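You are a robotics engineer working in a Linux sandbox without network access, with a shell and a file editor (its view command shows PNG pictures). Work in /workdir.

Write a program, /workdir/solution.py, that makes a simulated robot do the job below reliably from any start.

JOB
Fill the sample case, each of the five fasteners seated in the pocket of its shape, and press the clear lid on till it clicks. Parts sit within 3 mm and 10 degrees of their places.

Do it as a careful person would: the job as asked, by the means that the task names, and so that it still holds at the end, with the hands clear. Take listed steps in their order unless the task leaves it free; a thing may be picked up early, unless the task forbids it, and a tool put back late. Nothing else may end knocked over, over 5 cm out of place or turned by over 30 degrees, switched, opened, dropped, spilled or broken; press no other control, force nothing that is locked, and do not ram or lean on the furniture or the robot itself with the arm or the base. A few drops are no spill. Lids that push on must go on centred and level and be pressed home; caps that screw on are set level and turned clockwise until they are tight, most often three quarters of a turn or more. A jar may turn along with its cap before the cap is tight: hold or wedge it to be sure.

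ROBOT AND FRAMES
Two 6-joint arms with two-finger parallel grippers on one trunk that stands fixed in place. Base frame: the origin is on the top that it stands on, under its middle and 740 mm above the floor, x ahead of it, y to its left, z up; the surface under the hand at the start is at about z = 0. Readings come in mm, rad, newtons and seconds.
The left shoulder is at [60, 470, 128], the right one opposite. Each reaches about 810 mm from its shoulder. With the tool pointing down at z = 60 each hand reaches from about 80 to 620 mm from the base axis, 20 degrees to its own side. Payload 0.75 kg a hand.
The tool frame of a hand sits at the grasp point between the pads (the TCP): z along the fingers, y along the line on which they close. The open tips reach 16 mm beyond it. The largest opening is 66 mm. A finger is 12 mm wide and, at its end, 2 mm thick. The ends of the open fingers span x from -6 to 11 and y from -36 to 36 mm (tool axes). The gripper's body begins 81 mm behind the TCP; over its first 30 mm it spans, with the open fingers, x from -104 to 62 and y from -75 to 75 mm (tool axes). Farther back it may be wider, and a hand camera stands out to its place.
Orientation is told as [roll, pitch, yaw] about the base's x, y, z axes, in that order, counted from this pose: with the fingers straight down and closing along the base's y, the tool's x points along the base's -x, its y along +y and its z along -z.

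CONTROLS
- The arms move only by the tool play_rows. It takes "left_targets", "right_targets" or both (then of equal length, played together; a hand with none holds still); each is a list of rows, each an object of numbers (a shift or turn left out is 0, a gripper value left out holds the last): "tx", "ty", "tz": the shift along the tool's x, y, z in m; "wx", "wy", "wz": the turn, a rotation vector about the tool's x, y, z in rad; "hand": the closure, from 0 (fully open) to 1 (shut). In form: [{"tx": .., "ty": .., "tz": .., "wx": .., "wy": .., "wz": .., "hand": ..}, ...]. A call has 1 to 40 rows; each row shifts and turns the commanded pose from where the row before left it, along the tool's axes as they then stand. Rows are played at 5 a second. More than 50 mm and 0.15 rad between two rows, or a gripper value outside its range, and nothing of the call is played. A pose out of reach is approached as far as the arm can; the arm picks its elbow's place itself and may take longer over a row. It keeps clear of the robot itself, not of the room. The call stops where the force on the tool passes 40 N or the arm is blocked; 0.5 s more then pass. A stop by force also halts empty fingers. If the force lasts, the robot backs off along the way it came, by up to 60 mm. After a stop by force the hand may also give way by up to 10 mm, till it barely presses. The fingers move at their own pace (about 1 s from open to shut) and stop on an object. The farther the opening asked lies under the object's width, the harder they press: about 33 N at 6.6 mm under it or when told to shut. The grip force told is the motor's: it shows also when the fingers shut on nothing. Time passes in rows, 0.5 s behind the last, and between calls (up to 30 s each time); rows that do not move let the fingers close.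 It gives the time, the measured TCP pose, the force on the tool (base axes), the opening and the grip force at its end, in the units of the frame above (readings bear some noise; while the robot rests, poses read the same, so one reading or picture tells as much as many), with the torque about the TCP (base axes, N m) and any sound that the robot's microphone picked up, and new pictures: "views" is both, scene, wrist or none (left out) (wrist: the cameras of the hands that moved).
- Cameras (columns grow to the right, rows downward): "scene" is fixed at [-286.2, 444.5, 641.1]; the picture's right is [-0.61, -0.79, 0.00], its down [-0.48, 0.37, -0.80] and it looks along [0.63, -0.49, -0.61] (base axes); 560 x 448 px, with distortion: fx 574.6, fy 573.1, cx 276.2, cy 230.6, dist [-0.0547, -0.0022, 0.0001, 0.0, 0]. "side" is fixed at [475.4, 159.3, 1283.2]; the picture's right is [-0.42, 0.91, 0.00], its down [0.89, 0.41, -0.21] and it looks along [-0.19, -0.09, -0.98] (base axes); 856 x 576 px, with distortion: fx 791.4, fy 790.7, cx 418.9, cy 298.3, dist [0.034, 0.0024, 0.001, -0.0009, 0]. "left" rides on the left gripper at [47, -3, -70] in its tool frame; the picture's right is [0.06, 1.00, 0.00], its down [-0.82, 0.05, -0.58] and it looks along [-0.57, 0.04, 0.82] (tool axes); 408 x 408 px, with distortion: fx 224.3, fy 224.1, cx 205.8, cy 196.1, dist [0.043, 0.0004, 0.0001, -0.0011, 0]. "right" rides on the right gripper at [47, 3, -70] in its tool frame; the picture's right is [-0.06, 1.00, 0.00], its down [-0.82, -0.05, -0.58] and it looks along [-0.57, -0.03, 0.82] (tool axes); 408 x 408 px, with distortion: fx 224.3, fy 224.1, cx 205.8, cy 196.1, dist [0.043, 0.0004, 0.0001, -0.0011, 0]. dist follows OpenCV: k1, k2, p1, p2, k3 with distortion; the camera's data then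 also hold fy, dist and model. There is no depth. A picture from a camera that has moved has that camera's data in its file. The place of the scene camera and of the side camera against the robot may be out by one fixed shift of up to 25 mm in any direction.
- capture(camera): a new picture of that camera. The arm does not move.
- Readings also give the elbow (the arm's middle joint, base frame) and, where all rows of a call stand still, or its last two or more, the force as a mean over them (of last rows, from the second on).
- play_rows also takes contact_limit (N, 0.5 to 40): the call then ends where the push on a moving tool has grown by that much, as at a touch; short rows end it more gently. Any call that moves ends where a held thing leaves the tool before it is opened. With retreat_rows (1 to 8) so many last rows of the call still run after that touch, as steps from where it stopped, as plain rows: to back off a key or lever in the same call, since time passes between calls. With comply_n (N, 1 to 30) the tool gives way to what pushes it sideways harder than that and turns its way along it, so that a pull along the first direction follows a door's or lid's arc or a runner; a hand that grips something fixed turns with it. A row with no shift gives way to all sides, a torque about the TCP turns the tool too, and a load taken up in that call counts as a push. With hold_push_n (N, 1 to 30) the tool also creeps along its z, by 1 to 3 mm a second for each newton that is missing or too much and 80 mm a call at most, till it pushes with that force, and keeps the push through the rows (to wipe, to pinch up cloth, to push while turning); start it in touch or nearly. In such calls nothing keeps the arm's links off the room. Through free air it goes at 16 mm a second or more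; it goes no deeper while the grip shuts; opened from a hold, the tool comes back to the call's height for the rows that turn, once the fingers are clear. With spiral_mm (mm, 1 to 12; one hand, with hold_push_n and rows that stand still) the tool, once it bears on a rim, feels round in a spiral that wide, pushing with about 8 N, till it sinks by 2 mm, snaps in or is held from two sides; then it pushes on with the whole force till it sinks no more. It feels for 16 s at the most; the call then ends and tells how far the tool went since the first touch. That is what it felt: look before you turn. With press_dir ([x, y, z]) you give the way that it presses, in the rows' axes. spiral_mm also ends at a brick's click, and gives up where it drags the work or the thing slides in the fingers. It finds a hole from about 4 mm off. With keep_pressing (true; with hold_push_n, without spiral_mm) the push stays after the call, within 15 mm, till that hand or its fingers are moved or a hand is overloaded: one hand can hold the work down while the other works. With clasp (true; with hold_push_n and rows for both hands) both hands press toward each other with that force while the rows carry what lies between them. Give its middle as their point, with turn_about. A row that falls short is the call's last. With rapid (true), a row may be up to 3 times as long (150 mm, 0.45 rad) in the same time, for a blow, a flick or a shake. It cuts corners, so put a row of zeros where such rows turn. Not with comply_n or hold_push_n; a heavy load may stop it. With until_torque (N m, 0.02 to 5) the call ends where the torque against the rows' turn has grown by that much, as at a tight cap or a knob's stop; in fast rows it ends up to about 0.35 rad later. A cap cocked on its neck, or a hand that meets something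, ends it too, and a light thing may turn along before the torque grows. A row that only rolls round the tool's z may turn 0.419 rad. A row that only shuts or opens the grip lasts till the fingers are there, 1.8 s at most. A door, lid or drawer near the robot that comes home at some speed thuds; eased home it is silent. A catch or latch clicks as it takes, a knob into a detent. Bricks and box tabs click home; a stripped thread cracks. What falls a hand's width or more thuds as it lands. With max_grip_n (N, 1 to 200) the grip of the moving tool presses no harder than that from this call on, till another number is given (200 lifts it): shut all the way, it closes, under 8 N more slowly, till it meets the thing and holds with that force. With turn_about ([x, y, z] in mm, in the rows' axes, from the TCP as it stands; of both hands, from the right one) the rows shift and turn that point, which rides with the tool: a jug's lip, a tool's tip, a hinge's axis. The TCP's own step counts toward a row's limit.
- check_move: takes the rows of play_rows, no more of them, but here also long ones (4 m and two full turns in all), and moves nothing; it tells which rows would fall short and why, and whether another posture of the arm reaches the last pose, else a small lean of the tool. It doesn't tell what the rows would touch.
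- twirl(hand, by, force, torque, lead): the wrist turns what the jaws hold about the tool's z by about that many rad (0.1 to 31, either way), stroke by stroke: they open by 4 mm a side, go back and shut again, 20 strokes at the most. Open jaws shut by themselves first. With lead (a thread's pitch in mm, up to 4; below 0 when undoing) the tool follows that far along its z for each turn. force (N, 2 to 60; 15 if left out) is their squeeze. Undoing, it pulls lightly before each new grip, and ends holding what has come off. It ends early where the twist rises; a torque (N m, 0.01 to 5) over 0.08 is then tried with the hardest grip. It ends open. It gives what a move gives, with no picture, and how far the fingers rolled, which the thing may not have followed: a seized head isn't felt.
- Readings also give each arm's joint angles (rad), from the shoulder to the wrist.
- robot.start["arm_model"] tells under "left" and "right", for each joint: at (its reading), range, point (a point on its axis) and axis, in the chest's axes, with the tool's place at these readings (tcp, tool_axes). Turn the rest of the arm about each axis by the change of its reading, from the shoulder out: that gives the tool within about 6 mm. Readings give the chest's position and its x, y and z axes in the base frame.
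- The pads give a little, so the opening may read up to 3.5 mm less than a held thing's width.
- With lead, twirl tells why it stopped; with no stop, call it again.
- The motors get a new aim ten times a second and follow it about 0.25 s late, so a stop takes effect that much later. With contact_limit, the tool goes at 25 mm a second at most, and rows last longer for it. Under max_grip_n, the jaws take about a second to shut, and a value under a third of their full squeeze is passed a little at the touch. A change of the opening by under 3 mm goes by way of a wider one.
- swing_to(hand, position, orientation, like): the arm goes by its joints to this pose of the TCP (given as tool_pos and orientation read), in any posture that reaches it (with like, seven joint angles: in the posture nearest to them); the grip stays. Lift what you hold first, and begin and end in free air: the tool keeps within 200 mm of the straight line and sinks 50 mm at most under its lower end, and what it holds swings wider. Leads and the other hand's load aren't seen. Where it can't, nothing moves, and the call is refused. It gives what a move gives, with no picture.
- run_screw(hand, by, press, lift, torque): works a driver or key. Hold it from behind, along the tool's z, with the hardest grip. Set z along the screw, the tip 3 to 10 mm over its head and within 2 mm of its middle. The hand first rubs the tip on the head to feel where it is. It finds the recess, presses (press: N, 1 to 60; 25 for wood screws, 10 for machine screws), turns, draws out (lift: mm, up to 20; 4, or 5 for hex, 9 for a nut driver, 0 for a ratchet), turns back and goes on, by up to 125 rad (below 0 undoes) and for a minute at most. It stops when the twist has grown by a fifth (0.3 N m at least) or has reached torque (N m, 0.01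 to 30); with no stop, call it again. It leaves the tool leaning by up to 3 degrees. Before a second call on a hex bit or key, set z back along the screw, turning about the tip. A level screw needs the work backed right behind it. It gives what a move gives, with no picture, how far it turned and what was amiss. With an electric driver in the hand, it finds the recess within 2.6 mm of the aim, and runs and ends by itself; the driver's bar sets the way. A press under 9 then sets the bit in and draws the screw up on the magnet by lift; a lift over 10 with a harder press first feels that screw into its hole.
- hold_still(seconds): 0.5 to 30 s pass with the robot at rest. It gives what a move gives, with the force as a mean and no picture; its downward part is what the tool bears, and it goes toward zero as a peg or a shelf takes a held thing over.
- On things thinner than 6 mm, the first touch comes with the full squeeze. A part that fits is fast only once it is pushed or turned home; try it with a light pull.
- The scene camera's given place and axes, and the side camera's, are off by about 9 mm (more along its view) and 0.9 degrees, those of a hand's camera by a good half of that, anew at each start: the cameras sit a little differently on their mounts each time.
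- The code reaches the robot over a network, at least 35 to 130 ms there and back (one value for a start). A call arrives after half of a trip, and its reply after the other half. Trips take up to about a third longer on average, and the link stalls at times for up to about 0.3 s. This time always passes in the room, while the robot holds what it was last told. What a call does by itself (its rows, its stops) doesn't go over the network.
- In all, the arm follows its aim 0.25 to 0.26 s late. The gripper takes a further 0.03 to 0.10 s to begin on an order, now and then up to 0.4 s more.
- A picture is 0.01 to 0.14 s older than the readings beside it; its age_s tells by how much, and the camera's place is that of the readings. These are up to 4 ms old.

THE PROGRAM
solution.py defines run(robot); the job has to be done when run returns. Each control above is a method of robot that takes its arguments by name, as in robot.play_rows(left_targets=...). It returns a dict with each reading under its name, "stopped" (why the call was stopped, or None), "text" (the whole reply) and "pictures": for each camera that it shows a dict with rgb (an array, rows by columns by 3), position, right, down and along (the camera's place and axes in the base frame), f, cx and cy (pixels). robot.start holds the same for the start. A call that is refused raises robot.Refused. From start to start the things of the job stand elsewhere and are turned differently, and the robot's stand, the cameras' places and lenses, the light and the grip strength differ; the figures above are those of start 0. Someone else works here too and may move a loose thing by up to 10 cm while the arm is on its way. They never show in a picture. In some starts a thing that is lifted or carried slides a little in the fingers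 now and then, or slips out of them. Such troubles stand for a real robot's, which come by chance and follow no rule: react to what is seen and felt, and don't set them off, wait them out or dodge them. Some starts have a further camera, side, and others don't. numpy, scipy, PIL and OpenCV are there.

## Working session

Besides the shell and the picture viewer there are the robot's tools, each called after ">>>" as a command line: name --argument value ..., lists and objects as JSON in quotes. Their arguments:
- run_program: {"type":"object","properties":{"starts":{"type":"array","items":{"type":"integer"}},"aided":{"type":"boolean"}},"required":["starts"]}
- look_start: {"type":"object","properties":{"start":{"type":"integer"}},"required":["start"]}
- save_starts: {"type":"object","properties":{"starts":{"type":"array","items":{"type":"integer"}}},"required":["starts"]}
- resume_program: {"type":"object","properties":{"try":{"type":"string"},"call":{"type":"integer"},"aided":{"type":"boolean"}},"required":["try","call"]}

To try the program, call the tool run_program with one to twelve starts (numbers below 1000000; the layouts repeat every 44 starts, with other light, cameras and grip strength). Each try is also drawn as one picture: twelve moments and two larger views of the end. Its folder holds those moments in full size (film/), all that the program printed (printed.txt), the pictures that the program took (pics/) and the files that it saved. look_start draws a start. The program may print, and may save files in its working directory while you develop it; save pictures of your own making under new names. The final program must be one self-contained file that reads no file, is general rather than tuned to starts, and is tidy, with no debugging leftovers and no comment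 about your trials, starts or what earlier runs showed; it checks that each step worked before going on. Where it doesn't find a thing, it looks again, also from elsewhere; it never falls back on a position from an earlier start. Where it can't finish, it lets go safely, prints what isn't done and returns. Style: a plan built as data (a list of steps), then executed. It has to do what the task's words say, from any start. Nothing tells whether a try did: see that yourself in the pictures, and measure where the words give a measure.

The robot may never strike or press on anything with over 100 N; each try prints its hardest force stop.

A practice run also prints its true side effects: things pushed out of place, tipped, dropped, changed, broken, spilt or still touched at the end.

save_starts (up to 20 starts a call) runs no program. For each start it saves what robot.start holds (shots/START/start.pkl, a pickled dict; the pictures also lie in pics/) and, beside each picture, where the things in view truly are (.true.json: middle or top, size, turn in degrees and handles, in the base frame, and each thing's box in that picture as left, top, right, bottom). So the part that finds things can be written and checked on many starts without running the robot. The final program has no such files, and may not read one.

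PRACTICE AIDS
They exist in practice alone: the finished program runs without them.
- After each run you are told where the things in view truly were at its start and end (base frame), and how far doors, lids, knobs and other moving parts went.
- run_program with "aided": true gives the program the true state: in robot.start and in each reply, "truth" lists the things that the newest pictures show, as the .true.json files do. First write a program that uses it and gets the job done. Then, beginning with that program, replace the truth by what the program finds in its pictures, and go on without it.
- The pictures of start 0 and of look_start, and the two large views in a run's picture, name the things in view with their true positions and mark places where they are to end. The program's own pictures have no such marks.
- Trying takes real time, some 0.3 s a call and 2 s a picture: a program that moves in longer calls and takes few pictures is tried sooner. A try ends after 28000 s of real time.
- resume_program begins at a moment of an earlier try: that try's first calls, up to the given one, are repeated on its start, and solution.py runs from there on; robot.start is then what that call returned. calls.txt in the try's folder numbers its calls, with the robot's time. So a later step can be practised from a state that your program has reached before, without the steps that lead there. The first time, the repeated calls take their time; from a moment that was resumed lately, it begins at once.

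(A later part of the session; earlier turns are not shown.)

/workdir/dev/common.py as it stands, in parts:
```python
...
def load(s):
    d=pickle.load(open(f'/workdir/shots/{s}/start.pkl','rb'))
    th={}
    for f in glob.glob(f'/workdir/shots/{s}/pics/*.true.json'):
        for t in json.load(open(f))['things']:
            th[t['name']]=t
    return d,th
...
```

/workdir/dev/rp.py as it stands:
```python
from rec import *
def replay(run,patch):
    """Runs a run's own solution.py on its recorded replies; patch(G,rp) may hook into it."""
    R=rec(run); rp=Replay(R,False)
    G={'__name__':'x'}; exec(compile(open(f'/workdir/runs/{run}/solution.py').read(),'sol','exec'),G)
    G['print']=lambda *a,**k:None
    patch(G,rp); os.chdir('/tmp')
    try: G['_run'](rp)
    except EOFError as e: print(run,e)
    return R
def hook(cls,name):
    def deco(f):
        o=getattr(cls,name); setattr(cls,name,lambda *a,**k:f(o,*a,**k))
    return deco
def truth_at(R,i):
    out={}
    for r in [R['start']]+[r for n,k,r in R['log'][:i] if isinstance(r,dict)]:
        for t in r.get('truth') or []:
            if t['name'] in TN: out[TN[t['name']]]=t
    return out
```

```bash
cd /workdir; cat src/e_parts.py src/f_solids.py src/d_case.py src/f_lid.py
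```

```text
# ---------------------------------------------------------------- the fasteners (origin: middle of the underside)

def inset(outline, by):
    along = unit(np.roll(outline, -1, 0) - outline)
    after = along[:, ::-1] * (-1, 1)
    before = np.roll(after, 1, 0)
    return outline + by * (before + after) / (1 + (before * after).sum(1, keepdims=True))


def prism(outline, low, high, under, over):
    """The corners of an outline drawn up from low to high, with a chamfer under and over it."""
    layers = ((low, under), (low + under, 0.0), (high - over, 0.0), (high, over))
    return np.concatenate([at_height(inset(outline, by), z) for z, by in layers])


def globe(radius, middle, low, high):
    heights = middle + radius * np.sin(np.linspace(*np.arcsin((np.array([low, high]) - middle) / radius), 12))
    return np.concatenate([at_height(disc(np.sqrt(radius ** 2 - (z - middle) ** 2), 36), z) for z in heights])


class Part:
    """A fastener: its hue, its convex pieces, the angle by which it repeats, and the turns by which it may topple."""

    def __init__(self, colour, pieces, period, notch=0.0, topples=()):
        self.colour, self.pieces, self.period, self.notch = np.array(colour, float), pieces, period, notch
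        self.corners = np.concatenate(pieces)
        self.size = np.ptp(self.corners, axis=0)
        self.rests = [np.eye(4)] + [shift(z=-apply(T, self.corners)[:, 2].min()) @ T for T in topples]


PARTS = {
    "buckle": Part((48, 74, 150), [prism(oblong(24.9, 15.92, 3.0), 0, 13.0, 1.3, 0.7)], np.pi, 8.5),
    "wheel": Part((68, 126, 81), [prism(wedge(16.7, 14.35, 6.3, 3.1, 1.65), 0, 14.0, 1.4, 0.1)], 2 * np.pi),
    "two-hole": Part((205, 165, 40), [prism(stadium(17.9, 9.95), 0, 14.0, 1.6, 1.0)], np.pi),
    "cube": Part((215, 105, 45), [prism(oblong(9.48, 9.48, 1.6), 0, 16.9, 1.4, 1.0),
                                  prism(oblong(5.2, 5.2, 1.5), 16.0, 21.3, 0.0, 0.4)], np.pi / 2, topples=[turn(y=90 * DEG)]),
    "ball": Part((175, 58, 56), [globe(9.48, 9.0, 0.0, 17.3), prism(disc(4.7), 16.0, 21.5, 0.0, 0.4)], 0.0,
                 topples=[turn(y=114 * DEG), turn(y=75 * DEG)]),
}
SUNK = CASE_TOP - POCKET_FLOOR + 0.5


def balanced(shot, around):
    """The picture with the table near a pose as neutral grey of brightness one."""
    view, known = shot.top_view(shot.rgb, around, (200, 200), 10.0)
    table = view[known] if known.sum() > 40 else shot.rgb[~shot.hidden]
    table = table[table.min(1) >= np.percentile(table.min(1), 60)]
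    return shot.rgb / np.maximum(np.median(table, axis=0), 1.0).astype(np.float32)


def tint(image, colour):
    """How much of a colour each pixel of a balanced picture holds; grey, light or dark, holds none."""
    return image @ unit(colour - colour.mean()).astype(np.float32)


def silhouette(part, shot, T, spacing=1.5):
    """Points on a part's outline as the camera sees it, with their pixels and the outward normals there."""
    hulls = []
    for piece in part.pieces:
        pixels = shot.project(apply(T, piece))
        index = cv2.convexHull(pixels.astype(np.float32), returnPoints=False)[:, 0]
        hulls.append((piece[index], pixels[index]))
    found = []
    for corners, pixels in hulls:
        sides = np.roll(pixels, -1, 0) - pixels
        ends = np.r_[0, np.cumsum(np.linalg.norm(sides, axis=1))]
        places = np.arange(0, ends[-1], spacing)
        side = np.searchsorted(ends, places, "right") - 1
        share = ((places - ends[side]) / np.diff(ends)[side])[:, None]
        points = corners[side] + share * (np.roll(corners, -1, 0) - corners)[side]
        seen = shot.project(apply(T, points))
        keep = np.abs(points[:, 0]) >= part.notch * (np.abs(points[:, 1]) > 10)
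        for _, other in hulls:
            if other is not pixels:
                keep &= outside(other, seen) > 1.0
        found.append((points[keep], seen[keep], (unit(sides)[side, ::-1] * (1, -1))[keep]))
    return [np.concatenate(v) for v in zip(*found)]


def part_matcher(part, image, sunk):
    """Matches a part's outline, above the depth that it is sunk by, to where its colour ends."""
    colour, pale = tint(image, part.colour), np.linalg.norm(part.colour - part.colour.mean()) / 540
    rough = pale * np.tanh(cv2.GaussianBlur(colour, (0, 0), 0.7) / pale)

    def match(shot, T, reach):
        points, pixels, normals = silhouette(part, shot, T)
        seen = shot.shows(pixels, 2) & shot.shows(pixels + 2 * normals, 2) & (points[:, 2] >= sunk)
        points, pixels, normals = points[seen], pixels[seen], normals[seen]
        offset, ok = find_steps(-rough, pixels, normals, reach, 0.009) if reach > 4 else find_steps(-colour, pixels, normals, reach, 0.014)
        found = pixels + offset[:, None] * normals
        return points, normals, found, ok & shot.shows(found)

    return match


def filling_matcher(name, place, image):
    """Matches a seated fastener as a mark on the case."""
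    own = part_matcher(PARTS[name], image, SUNK)

    def match(shot, T, reach):
        points, *rest = own(shot, T @ place, reach)
        return [values[::3] for values in (apply(place, points), *rest)]

    return match


# ---------------------------------------------------------------- all things as obstacles and as loads

def outermost(points):
    """The few points that stand out farthest, all round."""
    return points[np.unique((points @ box_points(*[(-16, 16)] * 3).T).argmax(0))]


def slab(outline, top):
    return np.concatenate([at_height(np.r_[outline, along_outline(outline, 25.0, 5.0)[0]], z) for z in (0.0, top)])


SOLIDS = {name: [outermost(part.corners)] for name, part in PARTS.items()}
SOLIDS["case"] = [slab(PLATE, CASE_TOP)]
SOLIDS["lid"] = [slab(LID, LID_TOP), outermost(HANDLE.corners)]
HULLS = {name: solids[0] for name, solids in SOLIDS.items()}
# The convex pieces of each load that hide or blur what lies behind them.
SCREENS = {name: [part.corners] for name, part in PARTS.items()}
SCREENS["lid"] = [HANDLE.corners] + [box_points(x, y, (0, LID_TOP)) for x, y in (
    ((-97, 97), (51, 56)), ((-97, 97), (-56, -51)), ((92.5, 97), (-56, 56)), ((-97, -92.5), (-56, 56)))]


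def raised(name, T):
    """Whether a thing at this pose lies on another."""
    return lowest(T, HULLS[name]) > 6


# ---------------------------------------------------------------- the sample case (origin: middle of its underside)

PLATE_TOP, POCKET_FLOOR, BAND_TOP, EDGE_TOP, CASE_TOP = 8.55, 15.0, 15.95, 19.85, 21.4
PLATE = oblong(99.4, 58.2, 2.0)
BLOCK = oblong(92.8, 51.85, 2.0)
POCKETS = {
    "buckle": ((-62.0, 26.0), oblong(25.5, 16.45, 3.6)),
    "cube": ((62.0, 26.0), oblong(9.95, 9.95, 2.1)),
    "two-hole": ((-62.0, -26.0), stadium(18.4, 10.45)),
    "ball": ((0.0, -26.0), disc(10.1)),
    "wheel": ((62.0, -26.0), wedge(17.5, 15.15, 6.95, 3.4, 2.0)),
}
PRINT_MIDDLE, PRINT_HALF = (3.0, 26.0), (27.0, 16.0)


def sighted(eye, xy, z, level):
    """Where the lines from the eye through points at a height meet another level."""
    return eye[:2] + (xy - eye[:2]) * (level - eye[2]) / (z - eye[2])


def edge_set(xy, along, z, bright, keep):
    """Points of an edge, its directions there and vectors to its brighter side."""
    return [v[keep] for v in (at_height(xy, z), at_height(along, 0.0), np.broadcast_to(bright, (len(xy), 3)))]


def pocket_edges(eye, names):
    """The edges of empty pockets that show from the eye."""
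    for name in names:
        outline = POCKETS[name][1] + POCKETS[name][0]
        xy, along = along_outline(outline, 2.0)
        inward = at_height(along[:, ::-1] * (-1, 1), 0.0)
        wall_shows = ((eye[:2] - xy) * inward[:, :2]).sum(1) > 0
        yield edge_set(xy, along, BAND_TOP, inward, wall_shows & (outside(outline, sighted(eye, xy, BAND_TOP, EDGE_TOP)) < -0.3))
        yield edge_set(xy, along, EDGE_TOP, inward, ~wall_shows & (outside(outline, sighted(eye, xy, EDGE_TOP, BAND_TOP)) < -0.3))


def border_edges(eye):
    """The edges of the block and of the plate under it that show from the eye."""
    xy, along = along_outline(BLOCK, 4.0, 5.0)
    out = at_height(along[:, ::-1] * (1, -1), 0.0)
    facing = ((eye[:2] - xy) * out[:, :2]).sum(1) / (eye[2] - BAND_TOP)
    yield edge_set(xy, along, EDGE_TOP, out, (facing < 0) & (outside(PLATE, sighted(eye, xy, EDGE_TOP, PLATE_TOP)) > 1.0))
    yield edge_set(xy, along, BAND_TOP, (0, 0, -1), facing > 0.3)
    yield edge_set(xy, along, PLATE_TOP, (0, 0, 1), facing > 0.3)
    xy, along = along_outline(PLATE, 4.0, 5.0)
    out = at_height(along[:, ::-1] * (1, -1), 0.0)
    facing = ((eye[:2] - xy) * out[:, :2]).sum(1) > 0
    yield edge_set(xy, along, PLATE_TOP, out, ~facing & (outside(BLOCK, sighted(eye, xy, PLATE_TOP, EDGE_TOP)) > 1.0))


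def edge_matcher(edges, covered, least, span):
    """Matches the edges that show from an eye; covered marks pixels where other things are in the way."""

    def match(shot, T, reach):
        points, directions, bright = (np.concatenate(v) for v in zip(*edges(inv(T)[:3, 3])))
        pixels, normals = image_normals(shot, T, points, directions, bright)
        seen = shot.shows(pixels + reach * normals, 2) & shot.shows(pixels - reach * normals, 2) & (sample(covered, pixels) == 0)
        points, pixels, normals = points[seen], pixels[seen], normals[seen]
        offset, ok = find_steps(shot.grey, pixels, normals, reach, least, span)
        return points, normals, pixels + offset[:, None] * normals, ok

    return match


def brightness(shot, around):
    """From -1 for things as dark as the case to +1 for the table around a pose and for the fasteners."""
    value = shot.rgb.max(2)
    view, known = shot.top_view(value, around, (170, 130), 8.0)
    level = np.percentile(view[known], 80) if known.sum() > 20 else np.median(value)
    return np.tanh((np.log(value + 1) - np.log(0.62 * level + 1)) / 0.15).astype(np.float32)


def search_case(shot, around, half, yaws, step=2.0):
    """The pose on the table near a given one that looks most like the case, and its score up to 1."""
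    x, y = np.meshgrid(np.arange(-112, 112.1, step), np.arange(-72, 72.1, step))
    xy = np.stack([x, y], -1)
    pattern = np.where(outside(BLOCK, xy) < 0, -1.0, np.where(outside(PLATE, xy) > 3, 1.0, 0.0))
    pattern[(np.abs(xy - PRINT_MIDDLE) < PRINT_HALF).all(-1)] = 0
    for middle, outline in POCKETS.values():
        pattern[outside(outline + middle, xy) < 0] = 3.0
    pattern = pattern.astype(np.float32)
    image, best = brightness(shot, around), (-np.inf, None)
    half = np.ceil(np.divide(half, step)) * step
    for yaw in yaws:
        frame = around @ turn(z=yaw)
        view, known = shot.top_view(image, frame @ shift(z=EDGE_TOP), half + (112, 72), step)
        score = cv2.matchTemplate(view * known, pattern, cv2.TM_CCORR) / np.abs(pattern).sum()
        row, column = np.unravel_index(score.argmax(), score.shape)
        if score.max() > best[0]:
            best = score.max(), frame @ shift(column * step - half[0], row * step - half[1])
    return best[1], best[0]


def fit_case(shot, guess, cov, start, pockets, covered, filling):
    """Fits the case's pose in the camera's frame: from the start, and as led by its pockets and their filling alone."""
    inner = [(shot, match) for match in filling]
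    if pockets:
        inner.append((shot, edge_matcher(lambda eye: pocket_edges(eye, pockets), covered, 3.5, 1)))
    whole = inner + [(shot, edge_matcher(border_edges, covered, 2.0, 3))]
    led = fit_pose(inner, guess, cov, (8, 6, 4), start)
    return max((fit_pose(whole, guess, cov, (5, 3, 2), T) for T in (start, led.T)), key=lambda fit: fit.good)


# ---------------------------------------------------------------- the lid (origin: middle of its lower rim)

LID = oblong(96.8, 55.4, 2.0)
LID_TOP, HANDLE_TOP, RIM = 35.2, 50.7, 2.5
HANDLE = Part((60, 60, 60), [prism(oblong(23.8, 6.83, 1.3), LID_TOP, HANDLE_TOP, 0.3, 1.9)], np.pi)
RIM_LEVELS = (4.9, 33.2)


def find_lines(image, pixels, normals, widths, reach, least):
    """Offsets along the normals of bright lines of about these widths, and whether they stand out enough."""
    steps = np.arange(-reach - 1, reach + 1.01, 0.25)
    apart = normals * np.maximum(0.5 * widths + 1.2, 2.0)[:, None]
    near = normals * (0.22 * widths)[:, None]
    line = (profiles(image, pixels + near, normals, steps) + profiles(image, pixels - near, normals, steps)) / 2
    beside = np.maximum(profiles(image, pixels + apart, normals, steps), profiles(image, pixels - apart, normals, steps))
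    offset, height = peaks(ndimage.gaussian_filter1d(line - beside, 2.0, axis=1), steps, reach)
    return offset, height > least


def lid_matcher(shot):
    light = 100 * np.log(shot.grey + 10)

    def match(shot, T, reach):
        points, pixels, normals = silhouette(HANDLE, shot, T)
        offset, ok = find_steps(shot.grey, pixels, normals, reach, 4.0)
        found = [(points, normals, pixels, offset, ok)]
        xy, along = along_outline(LID, 4.0, 5.0)
        out = at_height(along[:, ::-1] * (1, -1), 0.0)
        lines = [(at_height(xy, z), *image_normals(shot, T, at_height(xy, z), at_height(along, 0.0), out)) for z in RIM_LEVELS]
        gap = np.abs(((lines[0][1] - lines[1][1]) * lines[1][2]).sum(1))
        for points, pixels, normals in lines:
            widths = 1.2 * RIM * shot.focal[0] / np.maximum(apply(T, points)[:, 2], 30.0)
            offset, ok = find_lines(light, pixels, normals, widths, reach, 3.0)
            found.append([v[gap > widths + 3] for v in (points, normals, pixels, offset, ok)])
        points, normals, pixels, offset, ok = (np.concatenate(v) for v in zip(*found))
        seen = shot.shows(pixels + 4 * normals, 2) & shot.shows(pixels - 4 * normals, 2)
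        return points[seen], normals[seen], (pixels + offset[:, None] * normals)[seen], ok[seen]

    return match
```

View /workdir/start0/pics/000_side.png

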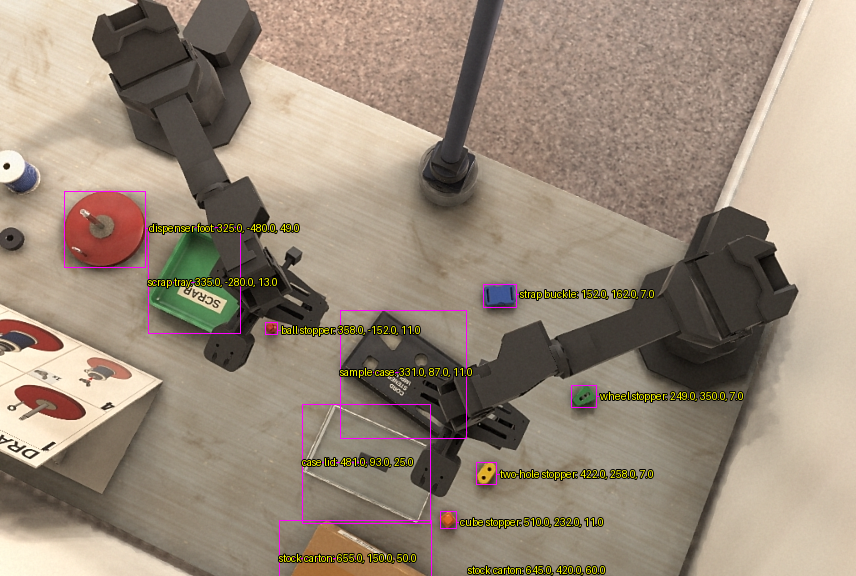

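```bash
cd /workdir; ls shots | head -50; ls shots/41/pics; python3 - <<'E'
import json
d=json.load(open('shots/41/pics/000_scene.true.json'))
print(json.dumps(d)[:3500])
E
cat src/a_geom.py | head -160
```

```text
0
1
10
11
12
13
14
15
16
17
18
19
2
20
21
22
23
24
25
26
27
28
29
3
30
31
32
33
34
35
36
37
38
39
4
40
41
42
43
5
6
7
8
9
000_left.json
000_left.png
000_left.true.json
000_right.json
000_right.png
000_right.true.json
000_scene.json
000_scene.png
000_scene.true.json
000_side.json
000_side.png
000_side.true.json
{"time_s": 0.0, "things": [{"name": "sample case", "centre": [222.0, 85.0, 11.0], "size": [200.0, 118.0, 21.0], "yaw": 43.0, "tilt": 0, "foot_top_z": [0.0, 21.0], "box": [174, 229, 312, 309]}, {"name": "two-hole stopper", "centre": [555.0, 9.0, 7.0], "size": [36.0, 20.0, 14.0], "yaw": -42.0, "tilt": 0, "foot_top_z": [0.0, 14.0], "box": [436, 319, 460, 341]}, {"name": "ball stopper", "centre": [521.0, -142.0, 11.0], "size": [19.0, 19.0, 21.0], "yaw": -3.0, "tilt": 0, "foot_top_z": [0.0, 21.0], "box": [416, 403, 432, 420]}, {"name": "wheel stopper", "centre": [163.0, 245.0, 7.0], "size": [34.0, 28.0, 14.0], "yaw": 161.0, "tilt": 0, "foot_top_z": [0.0, 14.0], "box": [226, 197, 245, 213]}, {"name": "strap buckle", "centre": [423.0, -52.0, 7.0], "size": [50.0, 32.0, 13.0], "yaw": 49.0, "tilt": 0, "foot_top_z": [0.0, 13.0], "box": [335, 330, 374, 363]}, {"name": "cube stopper", "centre": [333.0, 314.0, 11.0], "size": [19.0, 19.0, 21.0], "yaw": -68.0, "tilt": 0, "foot_top_z": [0.0, 21.0], "box": [324, 189, 334, 202]}, {"name": "case lid", "centre": [417.0, 104.0, 25.0], "size": [193.0, 111.0, 50.0], "yaw": 88.0, "tilt": 0, "foot_top_z": [0.0, 50.0], "box": [316, 220, 401, 325]}, {"name": "scrap tray", "centre": [335.0, -280.0, 13.0], "size": [140.0, 140.0, 25.0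], "yaw": -90.0, "tilt": 0, "foot_top_z": [0.0, 25.0], "box": [193, 412, 327, 466]}, {"name": "stock carton", "centre": [655.0, 150.0, 50.0], "size": [180.0, 120.0, 100.0], "yaw": -93.0, "tilt": 0, "foot_top_z": [0.0, 100.0], "box": [468, 195, 572, 325]}, {"name": "dispenser foot", "centre": [325.0, -480.0, 49.0], "size": [130.0, 130.0, 98.0], "yaw": -90.0, "tilt": 0, "foot_top_z": [0.0, 98.0]}]}
from collections import Counter, namedtuple
from contextlib import suppress

import numpy as np
import cv2
from scipy import linalg, ndimage
from scipy.spatial.transform import Rotation

DEG = np.pi / 180
DOWN = np.diag([-1.0, 1.0, -1.0])
HANDS = ("left", "right")


# ---------------------------------------------------------------- poses (4 x 4 matrices, mm and rad)

def pose(rot=None, pos=None):
    out = np.eye(4)
    if rot is not None:
        out[:3, :3] = rot
    if pos is not None:
        out[:3, 3] = pos
    return out


def shift(x=0.0, y=0.0, z=0.0):
    return pose(None, (x, y, z))


def rotation(vector):
    return cv2.Rodrigues(np.asarray(vector, float))[0]


def turn(x=0.0, y=0.0, z=0.0):
    return pose(rotation((x, y, z)))


def flat(x, y, yaw=0.0, z=0.0):
    return pose(rotation((0, 0, yaw)), (x, y, z))


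def inv(T):
    return pose(T[:3, :3].T, -T[:3, :3].T @ T[:3, 3])


def from_vector(v):
    """Pose from three shifts and a rotation vector."""
    return pose(rotation(v[3:]), v[:3])


def to_vector(T):
    return np.r_[T[:3, 3], Rotation.from_matrix(T[:3, :3]).as_rotvec()]


def apply(T, points):
    return np.asarray(points, float) @ T[:3, :3].T + T[:3, 3]


def adjoint(T):
    """Carries a small motion (shift, turn) from the frame T into its parent frame."""
    x, y, z = T[:3, 3]
    out = np.zeros((6, 6))
    out[:3, :3] = out[3:, 3:] = T[:3, :3]
    out[:3, 3:] = np.array([[0, -z, y], [z, 0, -x], [-y, x, 0]]) @ T[:3, :3]
    return out


def spread(shifts, turns, frame=None):
    """Covariance of a small motion, from standard deviations (mm, degrees) along the axes of a frame."""
    cov = np.diag(np.r_[np.broadcast_to(shifts, 3), np.broadcast_to(turns, 3) * DEG] ** 2)
    return cov if frame is None else adjoint(frame) @ cov @ adjoint(frame).T


def yaw_of(T):
    return np.arctan2(T[1, 0] - T[0, 1], T[0, 0] + T[1, 1])


def tilt_of(T):
    return np.arccos(np.clip(T[2, 2], -1, 1))


def stands(T):
    """Whether a thing at this pose stands upright on the table."""
    return T[2, 3] < 3 and tilt_of(T) < 3 * DEG


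def lowest(T, points):
    return apply(T, points)[:, 2].min()


def twist_between(A, B):
    return np.linalg.norm(to_vector(inv(A) @ B)[3:])


def wrap(angle, period=2 * np.pi):
    return (angle + period / 2) % period - period / 2


def unit(v):
    return v / np.maximum(np.linalg.norm(v, axis=-1, keepdims=True), 1e-9)


def at_height(xy, z):
    xy = np.asarray(xy, float)
    return np.concatenate([xy, np.broadcast_to(z, xy.shape[:-1])[..., None]], -1)


def box_points(*spans):
    return np.stack(np.meshgrid(*(np.linspace(a, b, 2 + int((b - a) / 32)) for a, b in spans)), -1).reshape(-1, 3)


# ---------------------------------------------------------------- convex outlines (anticlockwise)

def oblong(a, b, cut):
    return np.array([(a, cut - b), (a, b - cut), (a - cut, b), (cut - a, b),
                     (-a, b - cut), (-a, cut - b), (cut - a, -b), (a - cut, -b)], float)


def disc(r, n=24):
    t = np.arange(n) * 2 * np.pi / n
    return r * np.c_[np.cos(t), np.sin(t)]


def stadium(a, b):
    t = np.linspace(-np.pi / 2, np.pi / 2, 9)
    half = np.c_[a - b + b * np.cos(t), b * np.sin(t)]
    return np.r_[half, -half]


def wedge(a, wide, narrow, cut, nick):
    slope = (wide - narrow) / (2 * a)
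    half = np.array([(a, narrow - nick), (a - nick, narrow + nick * slope), (cut - a, wide - cut * slope), (-a, wide - cut)])
    return np.r_[half, half[::-1] * (1, -1)]


def footprint(points):
    return cv2.convexHull(np.rint(2 * points[:, :2]).astype(np.int32))[:, 0] / 2


def outside(outline, xy):
    """About how far points lie outside a convex outline; below zero inside it."""
    along = unit(np.roll(outline, -1, 0) - outline)
    normal = np.c_[along[:, 1], -along[:, 0]]
    return (np.asarray(xy)[..., :2] @ normal.T - (outline * normal).sum(1)).max(-1)


def along_outline(outline, spacing, shortest=0.0):
    """Points round an outline, and its direction at each."""
    points, directions = [], []
    for a, b in zip(outline, np.roll(outline, -1, 0)):
        length = np.linalg.norm(b - a)
        if length > shortest:
            n = max(1, int(length / spacing))
            points.append(a + (b - a) * ((np.arange(n) + 0.5) / n)[:, None])
            directions.append(np.tile((b - a) / length, (n, 1)))
    return np.concatenate(points), np.concatenate(directions)
```

```bash
cd /workdir; python3 - <<'E'
import json,glob,cv2,numpy as np
from collections import Counter
c=Counter()
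far=[]
for s in range(44):
    th={}
    for f in glob.glob(f'shots/{s}/pics/*.true.json'):
        for t in json.load(open(f))['things']:
            th[t['name']+(str(t['centre'][1]>300) if 'carton' in t['name'] else '')]=t
    print(s,[(k[:8],v['centre'][:2]) for k,v in th.items() if 'leaf' in k or 'tray' in k], [(k[:6],v['centre'][:2]) for k,v in th.items() if ('stopper' in k or 'buckle' in k or 'case' in k) and v['centre'][1]<-40 and v['centre'][0]>400])
ims=[cv2.resize(cv2.imread(f'shots/{s}/pics/000_right.png'),(300,300),interpolation=cv2.INTER_AREA) for s in (0,3,5,8,12,17,23,29,31,34,37,41,42,43,20)]
cv2.imwrite('view/a.png',np.vstack([np.hstack(ims[i:i+5]) for i in (0,5,10)]))
E
```

```text
0 [('scrap tr', [335.0, -280.0])] []
1 [('scrap tr', [335.0, -280.0])] [('two-ho', [435.0, -127.0])]
2 [('scrap tr', [335.0, -280.0])] []
3 [('leaflet', [554.0, -480.0]), ('scrap tr', [285.0, -280.0])] []
4 [('leaflet', [604.0, -480.0]), ('scrap tr', [335.0, -280.0])] []
5 [('scrap tr', [335.0, -280.0])] []
6 [('leaflet', [604.0, -480.0]), ('scrap tr', [335.0, -280.0])] []
7 [('scrap tr', [335.0, -280.0])] [('two-ho', [433.0, -80.0])]
8 [('leaflet', [554.0, -480.0]), ('scrap tr', [285.0, -280.0])] []
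9 [('leaflet', [554.0, -430.0]), ('scrap tr', [285.0, -230.0])] []
10 [('scrap tr', [335.0, -280.0])] []
11 [('scrap tr', [335.0, -280.0])] []
12 [('scrap tr', [335.0, -280.0])] []
13 [('scrap tr', [335.0, -280.0])] []
14 [('scrap tr', [335.0, -280.0])] [('strap ', [491.0, -79.0])]
15 [('scrap tr', [335.0, -280.0])] []
16 [('leaflet', [554.0, -480.0]), ('scrap tr', [285.0, -280.0])] []
17 [('leaflet', [604.0, -480.0]), ('scrap tr', [335.0, -280.0])] []
18 [('leaflet', [554.0, -380.0]), ('scrap tr', [285.0, -180.0])] []
19 [('scrap tr', [335.0, -280.0])] []
20 [('leaflet', [554.0, -380.0]), ('scrap tr', [285.0, -180.0])] []
21 [('leaflet', [604.0, -480.0]), ('scrap tr', [335.0, -280.0])] []
22 [('scrap tr', [335.0, -280.0])] []
23 [('leaflet', [604.0, -430.0]), ('scrap tr', [335.0, -230.0])] []
24 [('scrap tr', [335.0, -230.0])] [('two-ho', [422.0, -65.0])]
25 [('leaflet', [504.0, -430.0]), ('scrap tr', [235.0, -230.0])] []
26 [('leaflet', [554.0, -480.0]), ('scrap tr', [285.0, -280.0])] []
27 [('scrap tr', [335.0, -280.0])] []
28 [('leaflet', [604.0, -480.0]), ('scrap tr', [335.0, -280.0])] []
29 [('scrap tr', [335.0, -280.0])] []
30 [('leaflet', [604.0, -480.0]), ('scrap tr', [335.0, -280.0])] []
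31 [('leaflet', [554.0, -430.0]), ('scrap tr', [285.0, -230.0])] []
32 [('scrap tr', [335.0, -280.0])] [('strap ', [489.0, -44.0])]
33 [('leaflet', [604.0, -480.0]), ('scrap tr', [335.0, -280.0])] []
34 [('scrap tr', [335.0, -280.0])] []
35 [('scrap tr', [335.0, -280.0])] []
36 [('scrap tr', [335.0, -280.0])] []
37 [('leaflet', [554.0, -480.0]), ('scrap tr', [285.0, -280.0])] []
38 [('leaflet', [554.0, -430.0]), ('scrap tr', [285.0, -230.0])] []
39 [('leaflet', [604.0, -380.0]), ('scrap tr', [335.0, -180.0])] []
40 [('leaflet', [604.0, -380.0]), ('scrap tr', [335.0, -180.0])] []
41 [('scrap tr', [335.0, -280.0])] [('ball s', [521.0, -142.0]), ('strap ', [423.0, -52.0])]
42 [('scrap tr', [335.0, -280.0])] []
43 [('scrap tr', [335.0, -280.0])] []
```

View /workdir/view/a.png

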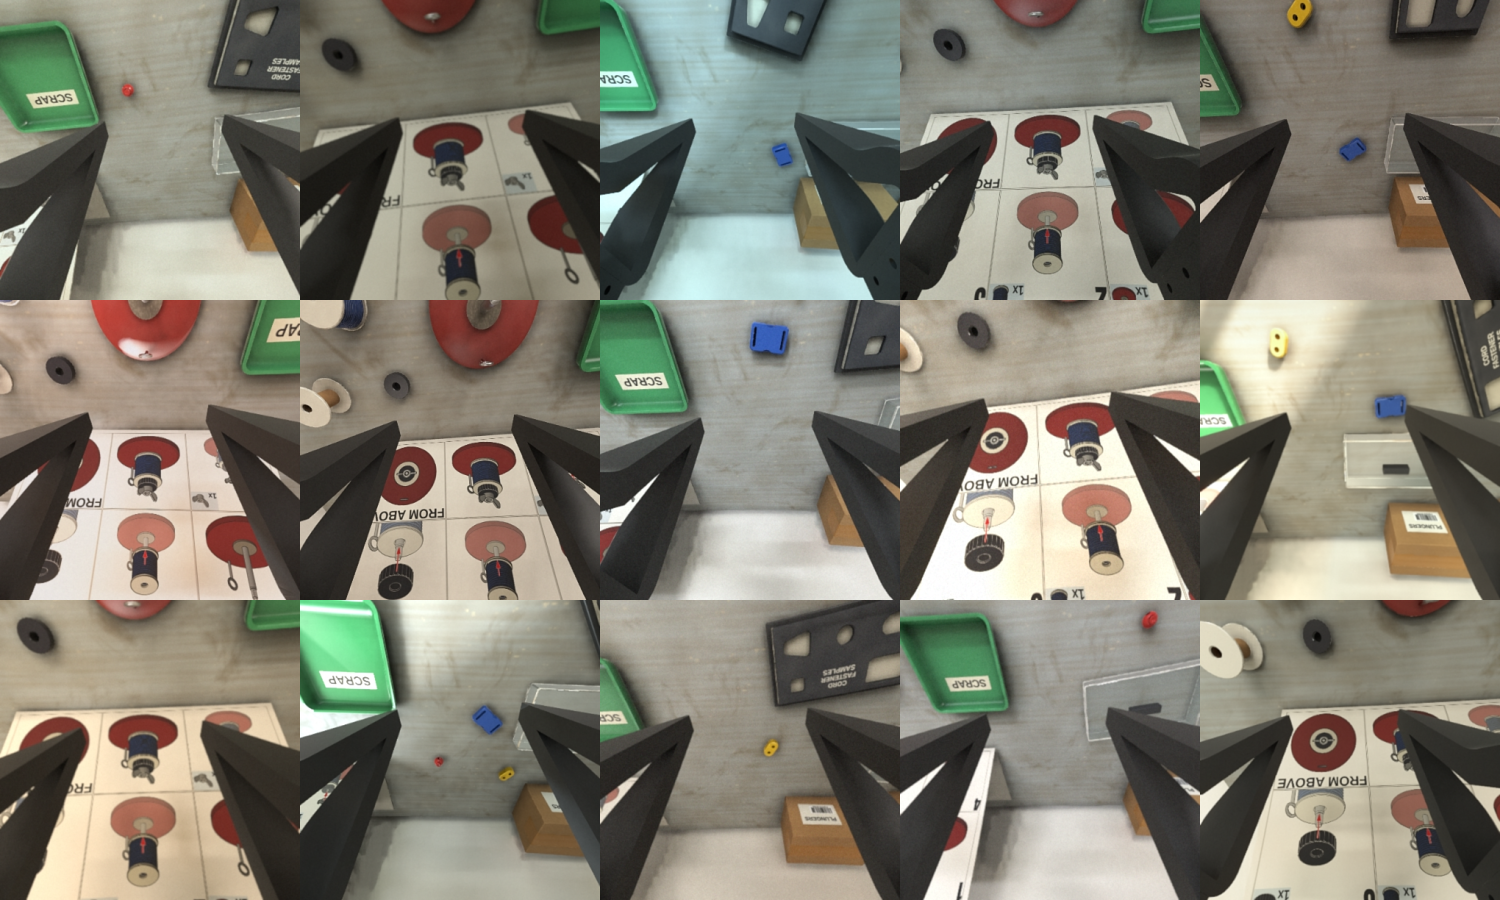

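```bash
cd /workdir; ls runs/035_start41; cat dev/tr.py; cat dev/sm.sh; cat dev/log.py; cat dev/t84.py; for d in runs/0[23][0-9]_*; do if [ -f $d/printed.txt ]; then grep -H "shifted\|missed\|nowhere\|doesn't\|no way\|isn't seated\|not seated" $d/printed.txt | sort | uniq -c | head -3; fi; done | cut -c1-150 | tail -60
```

```text
calls.txt
exp.txt
film
film.png
pics
printed.txt
rec.pkl
solution.py
"""Outcome of aided runs by the last truth seen: each part's offset from its pocket, its tilt, the lid's height."""
from rp import *
import sys
for d in sorted(glob.glob(f'/workdir/runs/{sys.argv[1]}_*')):
    run=os.path.basename(d); R=rec(run); tr=truth_at(R,10**9)
    if 'case' not in tr: continue
    C=true_pose(tr['case']); s=''
    for n in PARTS:
        t=tr[n]; T=inv(C)@true_pose(t); s+=' %s %.1f/%.0f°/t%s/z%.0f'%(n[:4],np.linalg.norm(T[:2,3]-POCKETS[n][0]),wrap(yaw_of(T),PERIODS[n] or .001)/DEG,t['tilt'],t['centre'][2])
    print(run,s,'lid z',tr['lid']['centre'][2],'t',tr['lid']['tilt'])
#!/bin/bash
# short summary of runs: troubles, sounds, relays
for d in /workdir/runs/$1_*; do echo "== $(basename $d) $(grep -c 'pick ' $d/exp.txt) picks, $(grep -c ' sight' $d/exp.txt) sights"; grep -E '>>|!|set down|False|cpu' $d/exp.txt | cut -c1-170 | head -${2:-14}; done
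_run=run
def run(robot):
    import builtins
    R=Rec(robot); out=open('exp.txt','w'); t0=time.process_time()
    def P(*a): builtins.print(len(R.log),*a,file=out,flush=True)
    np.set_printoptions(precision=2,suppress=True,linewidth=170,formatter={'float':lambda v:'%5.2f'%v})
    def vec(v): return np.r_[v[:3],v[3:]/DEG]
    def xy(T): return '(%.0f,%.0f,%.0f,%.0f°%s)'%(T[0,3],T[1,3],T[2,3],yaw_of(T)/DEG,'' if stands(T) else ' TILT %.0f'%(tilt_of(T)/DEG))
    fits=[]; cur={}; saved=[]
    def wrap_(cls,name):
        def deco(f):
            o=getattr(cls,name); saved.append((cls,name,o)); setattr(cls,name,lambda *a,**k:f(o,*a,**k))
        return deco
    @wrap_(Bench,'fit')
    def _(o,J,name,*a,**k):
        f=o(J,name,*a,**k)
        if f.share>.4: R.notes.append(dict(i=len(R.log),name=name,T=f.T,share=f.share,guess=a[1],cov=a[2],pose=a[0].pose,hidden=np.packbits(a[0].hidden),seated=dict(J.seated),loads=[(x.load,x.mount@x.load_pose) for x in J.arms if x.load]))
        fits.append('%s %.2f/%d'%(name[:4],f.share,f.good)); return f
    @wrap_(Job,'sight')
    def _(o,J,arm):
        fits.clear(); pl=cur.get('p'); b=vec(J.offset(arm,pl)) if pl is not None else ''; lp=arm.load_pose
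        try: o(J,arm)
        finally: P('    sight',b,vec(J.offset(arm,pl)) if pl is not None and arm.load and 'case' in J.poses else 'slid %s'%vec(to_vector(inv(lp)@arm.load_pose)),'F%.0f'%arm.force[2],'tips %.1f'%J.tips_over(arm) if arm.load else '',*fits[:6])
    @wrap_(Job,'enter')
    def _(o,J,arm,place):
        cur['p']=place
        try: o(J,arm,place)
        finally: cur.clear()
    @wrap_(Job,'pick')
    def _(o,J,name,hold):
        fits.clear(); P('  pick',name,hold.arm.hand,xy(J.poses[name]),'lean %.0f'%(tilt_of(hold.tool@pose(DOWN))/DEG),'r %.0f'%hold.arm.radius(J.poses[name]),'t=%.0f'%R.last['time'])
        try: o(J,name,hold)
        finally: P('    opening %.1f'%hold.arm.opening,'tips %.1f'%J.tips_over(hold.arm) if hold.arm.load else '',vec(to_vector(hold.tool@hold.arm.load_pose)) if hold.arm.load else '',*fits[-6:])
    @wrap_(Job,'see_seat')
    def _(o,J,name,*a):
        pl=J.seated[name]; r=o(J,name,*a); f=lastfit[0]; P('    seat',name,r,'%.2f/%d'%(f.share,f.good),vec(to_vector(inv(pl)@J.seated[name]))[[0,1,5]] if r else ''); return r
    lastfit=[None]; ofp=fit_pose
    def fp(*a,**k): lastfit[0]=ofp(*a,**k); return lastfit[0]
    globals()['fit_pose']=fp
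    @wrap_(Arm,'feel_round')
    def _(o,arm,pt,r):
        z=arm.tool[2,3]; F=arm.force[2]; o(arm,pt,r); P('    feel %.1f F %.0f -> %.0f dz %.1f'%(r,F,arm.force[2],arm.tool[2,3]-z))
    @wrap_(Job,'draw_case')
    def _(o,J,by):
        P('  draw case',xy(J.poses['case']),by[:2,3]); o(J,by)
    @wrap_(Job,'set_down')
    def _(o,J,arm):
        n=arm.load; o(J,arm); P('  set down',n,xy(J.poses[n]))
    @wrap_(Bench,'find')
    def _(o,J,name,*a):
        fits.clear(); n=len(R.log); b=xy(J.poses[name]) if name in J.poses else None
        try: return o(J,name,*a)
        finally: P('  find',name,b,xy(J.poses[name]) if name in J.poses else None,'calls',len(R.log)-n,*fits[-5:])
    @wrap_(Arm,'read')
    def _(o,arm,reply):
        o(arm,reply); x=[l for l in reply.get('text','').split('\n') if l.startswith(('heard','stopped'))]
        if x and reply is not R.start: P('  !',x,arm.tool[:3,3],arm.force)
    def pr(*a): P('>>',*a); builtins.print(*a)
    globals()['print']=pr
    try: _run(R)
    finally:
        P('cpu %.0f'%(time.process_time()-t0)); R.save()
        for c,n,o in saved: setattr(c,n,o)
        globals()['fit_pose']=ofp
import glob,re,numpy as np
for f in sorted(glob.glob('/workdir/runs/0[23]*/exp.txt')):
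    L=open(f).read().split('\n'); out=[]; cur=None
    for l in L:
        m=re.search(r'pick (\S+) (\w+) .*lean (\d+)',l)
        if m: cur=dict(n=m[1],lean=m[3],tips=[],slid=None); out.append(cur); continue
        if cur is None: continue
        m=re.search(r'tips (-?[\d.]+)',l)
        if m: cur['tips'].append(float(m[1]))
        m=re.search(r'slid \[(.*?)\]',l)
        if m and cur['slid'] is None: cur['slid']=np.array(re.findall(r'-?\d+\.\d+',m[1]),float)
    s=''
    for c in out:
        if len(c['tips'])>1 and c['slid'] is not None and (np.ptp(c['tips'])>1.2 or np.abs(c['slid'][:3]).max()>1.0 or np.abs(c['slid'][3:]).max()>2):
            s+='\n    %s lean %s tips %s slid %s'%(c['n'],c['lean'],c['tips'],c['slid'])
    if s: print(f.split('/')[-2],len(out),s)
      1 runs/025_start0/printed.txt:seat the wheel: the wheel isn't seated
      6 runs/025_start1/printed.txt:check the filling: the buckle is nowhere to be seen
      5 runs/025_start1/printed.txt:seat the buckle: no way to take the buckle
      1 runs/025_start1/printed.txt:seat the buckle: the buckle is nowhere to be seen
      3 runs/025_start5/printed.txt:check the filling: the fingers missed the two-hole
      1 runs/025_start5/printed.txt:check the filling: the two-hole isn't seated
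      1 runs/025_start5/printed.txt:seat the two-hole: the fingers missed the two-hole
      1 runs/026_start0/printed.txt:check the filling: the cube isn't seated
      1 runs/026_start10/printed.txt:press the lid on: no way to take the lid
      1 runs/026_start10/printed.txt:press the lid on: the lid has shifted in the hand
      4 runs/026_start10/printed.txt:press the lid on: the lid is nowhere to be seen
      6 runs/026_start9/printed.txt:seat the ball: no way to take the ball
      1 runs/026_start9/printed.txt:seat the buckle: the fingers missed the buckle
      3 runs/026_start9/printed.txt:seat the two-hole: no way to take the two-hole
      4 runs/029_start11/printed.txt:press the lid on: the lid has shifted in the hand
      1 runs/029_start13/printed.txt:press the lid on: the lid has shifted in the hand
      1 runs/029_start14/printed.txt:seat the cube: the cube doesn't go in
      8 runs/029_start18/printed.txt:seat the ball: the ball doesn't go in
      7 runs/029_start18/printed.txt:seat the buckle: the buckle doesn't go in
      8 runs/029_start18/printed.txt:seat the cube: the cube doesn't go in
      1 runs/029_start30/printed.txt:seat the wheel: the fingers missed the wheel
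      1 runs/029_start30/printed.txt:seat the wheel: the wheel doesn't go in
      8 runs/029_start9/printed.txt:seat the buckle: the buckle doesn't go in
      2 runs/029_start9/printed.txt:seat the cube: the cube doesn't go in
      2 runs/029_start9/printed.txt:seat the wheel: the wheel doesn't go in
      7 runs/031_start30/printed.txt:seat the ball: no way to take the ball
      1 runs/031_start30/printed.txt:seat the ball: the ball isn't seated
      1 runs/031_start30/printed.txt:seat the wheel: the wheel has shifted in the hand
      3 runs/032_start19/printed.txt:seat the ball: no way to take the ball
      4 runs/032_start19/printed.txt:seat the ball: the ball is nowhere to be seen
      8 runs/033_start31/printed.txt:seat the ball: no way to take the ball
      8 runs/033_start34/printed.txt:seat the two-hole: the two-hole is nowhere to be seen
      8 runs/035_start37/printed.txt:seat the wheel: no way to take the wheel
```

```bash
cd /workdir; cat dev/rp.py dev/dump.py dev/t71.py dev/e21.py; cat src/b_shot.py | head -80
```

```text
from rec import *
def replay(run,patch):
    """Runs a run's own solution.py on its recorded replies; patch(G,rp) may hook into it."""
    R=rec(run); rp=Replay(R,False)
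    G={'__name__':'x'}; exec(compile(open(f'/workdir/runs/{run}/solution.py').read(),'sol','exec'),G)
    G['print']=lambda *a,**k:None
    patch(G,rp); os.chdir('/tmp')
    try: G['_run'](rp)
    except EOFError as e: print(run,e)
    return R
def hook(cls,name):
    def deco(f):
        o=getattr(cls,name); setattr(cls,name,lambda *a,**k:f(o,*a,**k))
    return deco
def truth_at(R,i):
    out={}
    for r in [R['start']]+[r for n,k,r in R['log'][:i] if isinstance(r,dict)]:
        for t in r.get('truth') or []:
            if t['name'] in TN: out[TN[t['name']]]=t
    return out
"""Replays a run up to a call and pickles the job's state as plain data; job_at() rebuilds it on the current sources."""
from rp import *
import sys
class Stop(BaseException): pass
def dump(run,call):
    box={}
    def patch(G,rp):
        @hook(G['Job'],'__init__')
        def _(o,J,*a): o(J,*a); box['J']=J
        @hook(G['Job'],'recover')
        def _(o,J):
            if rp.i>=call: raise Stop
            o(J)
        @hook(G['Job'],'fetch')
        def _(o,J,n):
            if rp.i>=call: raise Stop
            return o(J,n)
    try: replay(run,patch)
    except Stop: pass
    J=box['J']; W=J.world
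    pickle.dump(dict(errors=W.errors,cov=W.cov,poses=dict(W.poses),tall=J.room.tall,seated=J.seated,area=J.area,
        arms=[{k:getattr(a,k) for k in ('joints','aim','mount','opening')} for a in J.arms],wide=[(a.hand,dict(s.__dict__)) for a,s in J.wide_shots]),open(f'/tmp/job_{run}_{call}.pkl','wb'))
def job_at(run,call):
    f=f'/tmp/job_{run}_{call}.pkl'
    if not os.path.exists(f): dump(run,call)
    d=pickle.load(open(f,'rb')); J=Job(Replay(rec(run))); W=J.world
    W.errors,W.cov=d['errors'],d['cov']; W.poses.update(d['poses']); J.room.tall,J.seated,J.area=d['tall'],d['seated'],d['area']
    for a,v in zip(J.arms,d['arms']): a.__dict__.update(v)
    for h,v in d['wide']:
        s=Shot.__new__(Shot); s.__dict__.update(v); J.wide_shots.append((J.arms[HANDS.index(h)],s))
    return J
"""How often a shifted fastener is left without a hold or a viewpoint."""
from rec import *
import json,sys
def truth(k):
    out={}
    for f in glob.glob(f'/workdir/shots/{k}/pics/*.true.json'):
        d=json.load(open(f))
        for t in (d if isinstance(d,list) else d['things']): out[t['name']+('%d'%t['size'][0] if 'carton' in t['name'] else '')]=t
    return out
def box(t,m=0): return apply(true_pose(t),at_height(oblong(t['size'][0]/2+m,t['size'][1]/2+m,.1+m/2),0.))[:,:2]
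def job(k):
    class R: pass
    R.start=pickle.load(open(f'/workdir/shots/{k}/start.pkl','rb')); J=Job(R); tr=truth(k)
    for n,t in tr.items():
        if n in TN: J.poses[TN[n]]=true_pose(t)
    cart=[box(t,25) for n,t in tr.items() if 'carton' in n]; J.room.tall=[footprint(np.concatenate(cart))] if cart else [disc(5)+(900,900)]
    return J,tr
if __name__=='__main__':
  rng=np.random.default_rng(int(sys.argv[1])); tot=bad=blind=0
  for k in range(int(sys.argv[1]),44,2):
    J,tr=job(k)
    for name in PARTS:
        home=J.poses[name]; prisms=J.room.prisms([name]); real=[(box(t),200) for n,t in tr.items() if TN.get(n)!=name]+J.room.fixed
        holds=[Hold(name,a,ang,w,l,0) for l in LEANS for a in J.arms for ang,w,_ in GRIPS[name]]
        for _ in range(8):
            a=rng.uniform(0,7); at=shift(*(rng.uniform(50,100)*np.array([np.cos(a),np.sin(a)])))@home@turn(z=rng.uniform(-.25,.25))
            if J.room.gap(apply(at,HULLS[name])*(1,1,0),real)<10: continue
            tot+=1
            ok=any(J.room.cost(h.arm,at@h.tool,h.opening,prisms)<np.inf and J.room.strain(h.arm,h.arm.solve(shift(z=HOVER+5)@at@h.tool))<np.inf for h in holds)
            see=any(True for arm in J.arms for _ in J.viewpoints(arm,np.r_[at[:2,3],10],LOOK_FROM[name],STEEP,prisms))
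            bad+=not ok; blind+=not see
            if not(ok and see): print(k,name,at[:2,3].round(),'yaw %.0f'%(yaw_of(at)/DEG),'r',[round(a.radius(at)) for a in J.arms],'gap %.0f'%J.room.gap(apply(at,HULLS[name])*(1,1,0),real),'tall %.0f'%outside(J.room.tall[0],at[:2,3]),'' if ok else 'NO HOLD','' if see else 'BLIND',flush=True)
  print(tot,bad,blind)


def oblique(J,arm,lean,unlike=None):
    target=(J.poses['case']@J.seated['ball'])[:3,3]+(0,0,10); prisms=J.room.prisms(); opts=[]
    heading=np.arctan2(*(target-arm.chain.shoulder)[1::-1])
    for yaw in np.arange(-150,181,30)*DEG:
        rot=(turn(z=heading+yaw)@pose(DOWN)@turn(y=-lean))[:3,:3]
        sight=np.array([-np.sin(40*DEG),0,np.cos(40*DEG)])
        tool=pose(rot,target-rot@(inv(arm.mount)[:3,3]+165*sight))
        if unlike is None or 50*DEG<twist_between(unlike,tool)<130*DEG: opts.append((J.room.cost(arm,tool,66,prisms,20.)+.3*np.abs(arm.solve(tool)-arm.joints).max() if arm.solve(tool) is not None else np.inf,tool))
    for _,tool in ranked(opts)[:1]:
        J.travel(arm,tool); shot=arm.look(); J.track('case',arm,shot); J.see_seat('ball',arm,shot); return tool

def run(robot):
    J=Job(robot); J.get_bearings(); J.make_room()
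    for k in range(5):
        try:
            arm,place=J.carry('ball'); J.enter(arm,place)
            if k<4: arm.lower(J.over(arm,place,-0.6),arm.load_pose[:3,3]); print('settled',J.offset(arm,place)[:3],arm.force)
            else: arm.step(np.linalg.solve(arm.slopes(arm.load_pose[:3,3]),np.r_[0,0,0,arm.tool[:3,1]*.22]),3); print('tilted')
            J.let_go(arm); J.seated['ball']=place; J.world.loosen('case',1.,.5); shot=arm.look(); J.track('case',arm,shot); J.see_seat('ball',arm,shot)
            print('TRUTH',k,robot.truth['ball stopper'])
            if k in (0,4): oblique(J,arm,14*DEG,oblique(J,arm,14*DEG))
            del J.seated['ball']
            if k<4:
                a=J.fetch('ball')
                J.set_down(a)
        except Trouble as t:
            print('trouble',t); J.seated.pop('ball',None); J.recover()
# ---------------------------------------------------------------- pictures

class Shot:
    """One picture with its lens, the pose of its camera and the pixels that the fingers hide."""

    def __init__(self, picture):
        self.rgb = np.asarray(picture["rgb"], np.float32)
        self.grey = self.rgb.mean(2)
        self.size = np.array(self.grey.shape[::-1])
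        self.focal = np.array([picture["f"], picture.get("fy", picture["f"])], float)
        self.centre = np.array([picture["cx"], picture["cy"]], float)
        self.dist = np.array(picture.get("dist", np.zeros(5)), float)
        axes = np.array([picture["right"], picture["down"], picture["along"]], float).T
        self.pose = pose(Rotation.from_matrix(axes).as_matrix(), picture["position"])
        self.hidden = np.zeros(self.grey.shape, bool)

    def project(self, points):
        """Pixels of points in the camera's frame."""
        xy = np.clip(points[..., :2] / np.maximum(points[..., 2:], 1e-3), -2.0, 2.0)
        x, y = xy[..., 0], xy[..., 1]
        k1, k2, p1, p2, k3 = self.dist
        r2 = np.minimum(x * x + y * y, 2.5)
        gain = 1 + r2 * (k1 + r2 * (k2 + r2 * k3))
        bent = np.stack([x * gain + 2 * p1 * x * y + p2 * (r2 + 2 * x * x),
                         y * gain + p1 * (r2 + 2 * y * y) + 2 * p2 * x * y], -1)
        return bent * self.focal + self.centre

    def rays(self, pixels):
        """Directions in the camera's frame, with a depth of one."""
        bent = (np.asarray(pixels, float).reshape(-1, 1, 2) - self.centre) / self.focal
        return at_height(cv2.undistortPoints(bent, np.eye(3), self.dist)[:, 0], 1.0)

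    def on_plane(self, pixels, z):
        """Where the rays of pixels meet the level z of the base frame."""
        rays = self.rays(pixels) @ self.pose[:3, :3].T
        eye = self.pose[:3, 3]
        return eye + rays * ((z - eye[2]) / np.minimum(rays[:, 2:], -0.05))

    def shows(self, pixels, margin=1.0):
        inside = ((pixels >= margin) & (pixels <= self.size - 1 - margin)).all(-1)
        index = np.clip(np.rint(pixels), 0, self.size - 1).astype(int)
        return inside & ~self.hidden[index[..., 1], index[..., 0]]

    def hide(self, points):
        """Marks what lies behind a convex thing, given by points in the camera's frame."""
        mask = np.zeros(self.grey.shape, np.uint8)
        cv2.fillConvexPoly(mask, cv2.convexHull(np.rint(self.project(points)).astype(np.int32)), 1)
        self.hidden = self.hidden | (cv2.dilate(mask, np.ones((5, 5))) > 0)

    def top_view(self, image, frame, half, step):
        """The image redrawn on the plane z = 0 of a frame (rows along its y), and where that is known."""
        x, y = np.meshgrid(*(np.arange(-h, h + step / 2, step) for h in half))
        pixels = self.project(apply(inv(self.pose) @ frame, at_height(np.stack([x, y], -1), 0.0)))
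        return sample(image, pixels), self.shows(pixels)


def sample(image, pixels):
    if pixels.size == 0:
        return np.zeros(pixels.shape[:-1] + image.shape[2:], np.float32)
    rows = pixels.astype(np.float32).reshape(len(pixels), -1, 2)
    values = cv2.remap(image, rows[..., 0], rows[..., 1], cv2.INTER_LINEAR, borderMode=cv2.BORDER_REPLICATE)
    return values.reshape(pixels.shape[:-1] + image.shape[2:])


def profiles(image, pixels, normals, steps, span=1):
    """The image across an edge at each pixel, smoothed along the edge by so many pixels each way."""
    across = pixels[:, None] + steps[None, :, None] * normals[:, None]
    side = (normals[:, ::-1] * (1, -1))[:, None]
    return np.mean([sample(image, across + k * side) for k in range(-span, span + 1)], axis=0)


def peaks(score, steps, reach):
    """Place and height of each row's peak; of two peaks the one nearer the middle is favoured."""
    top = np.zeros(score.shape, bool)
    top[:, 1:-1] = (score[:, 1:-1] >= score[:, :-2]) & (score[:, 1:-1] > score[:, 2:])
    top &= np.abs(steps) <= reach
    best = np.where(top, score * (1 - 0.5 * (steps / reach) ** 2), -np.inf).argmax(1).clip(1, len(steps) - 2)
    rows = np.arange(len(score))
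    a, b, c = score[rows, best - 1], score[rows, best], score[rows, best + 1]
    nudge = 0.5 * (a - c) / np.minimum(a - 2 * b + c, -1e-6)
```

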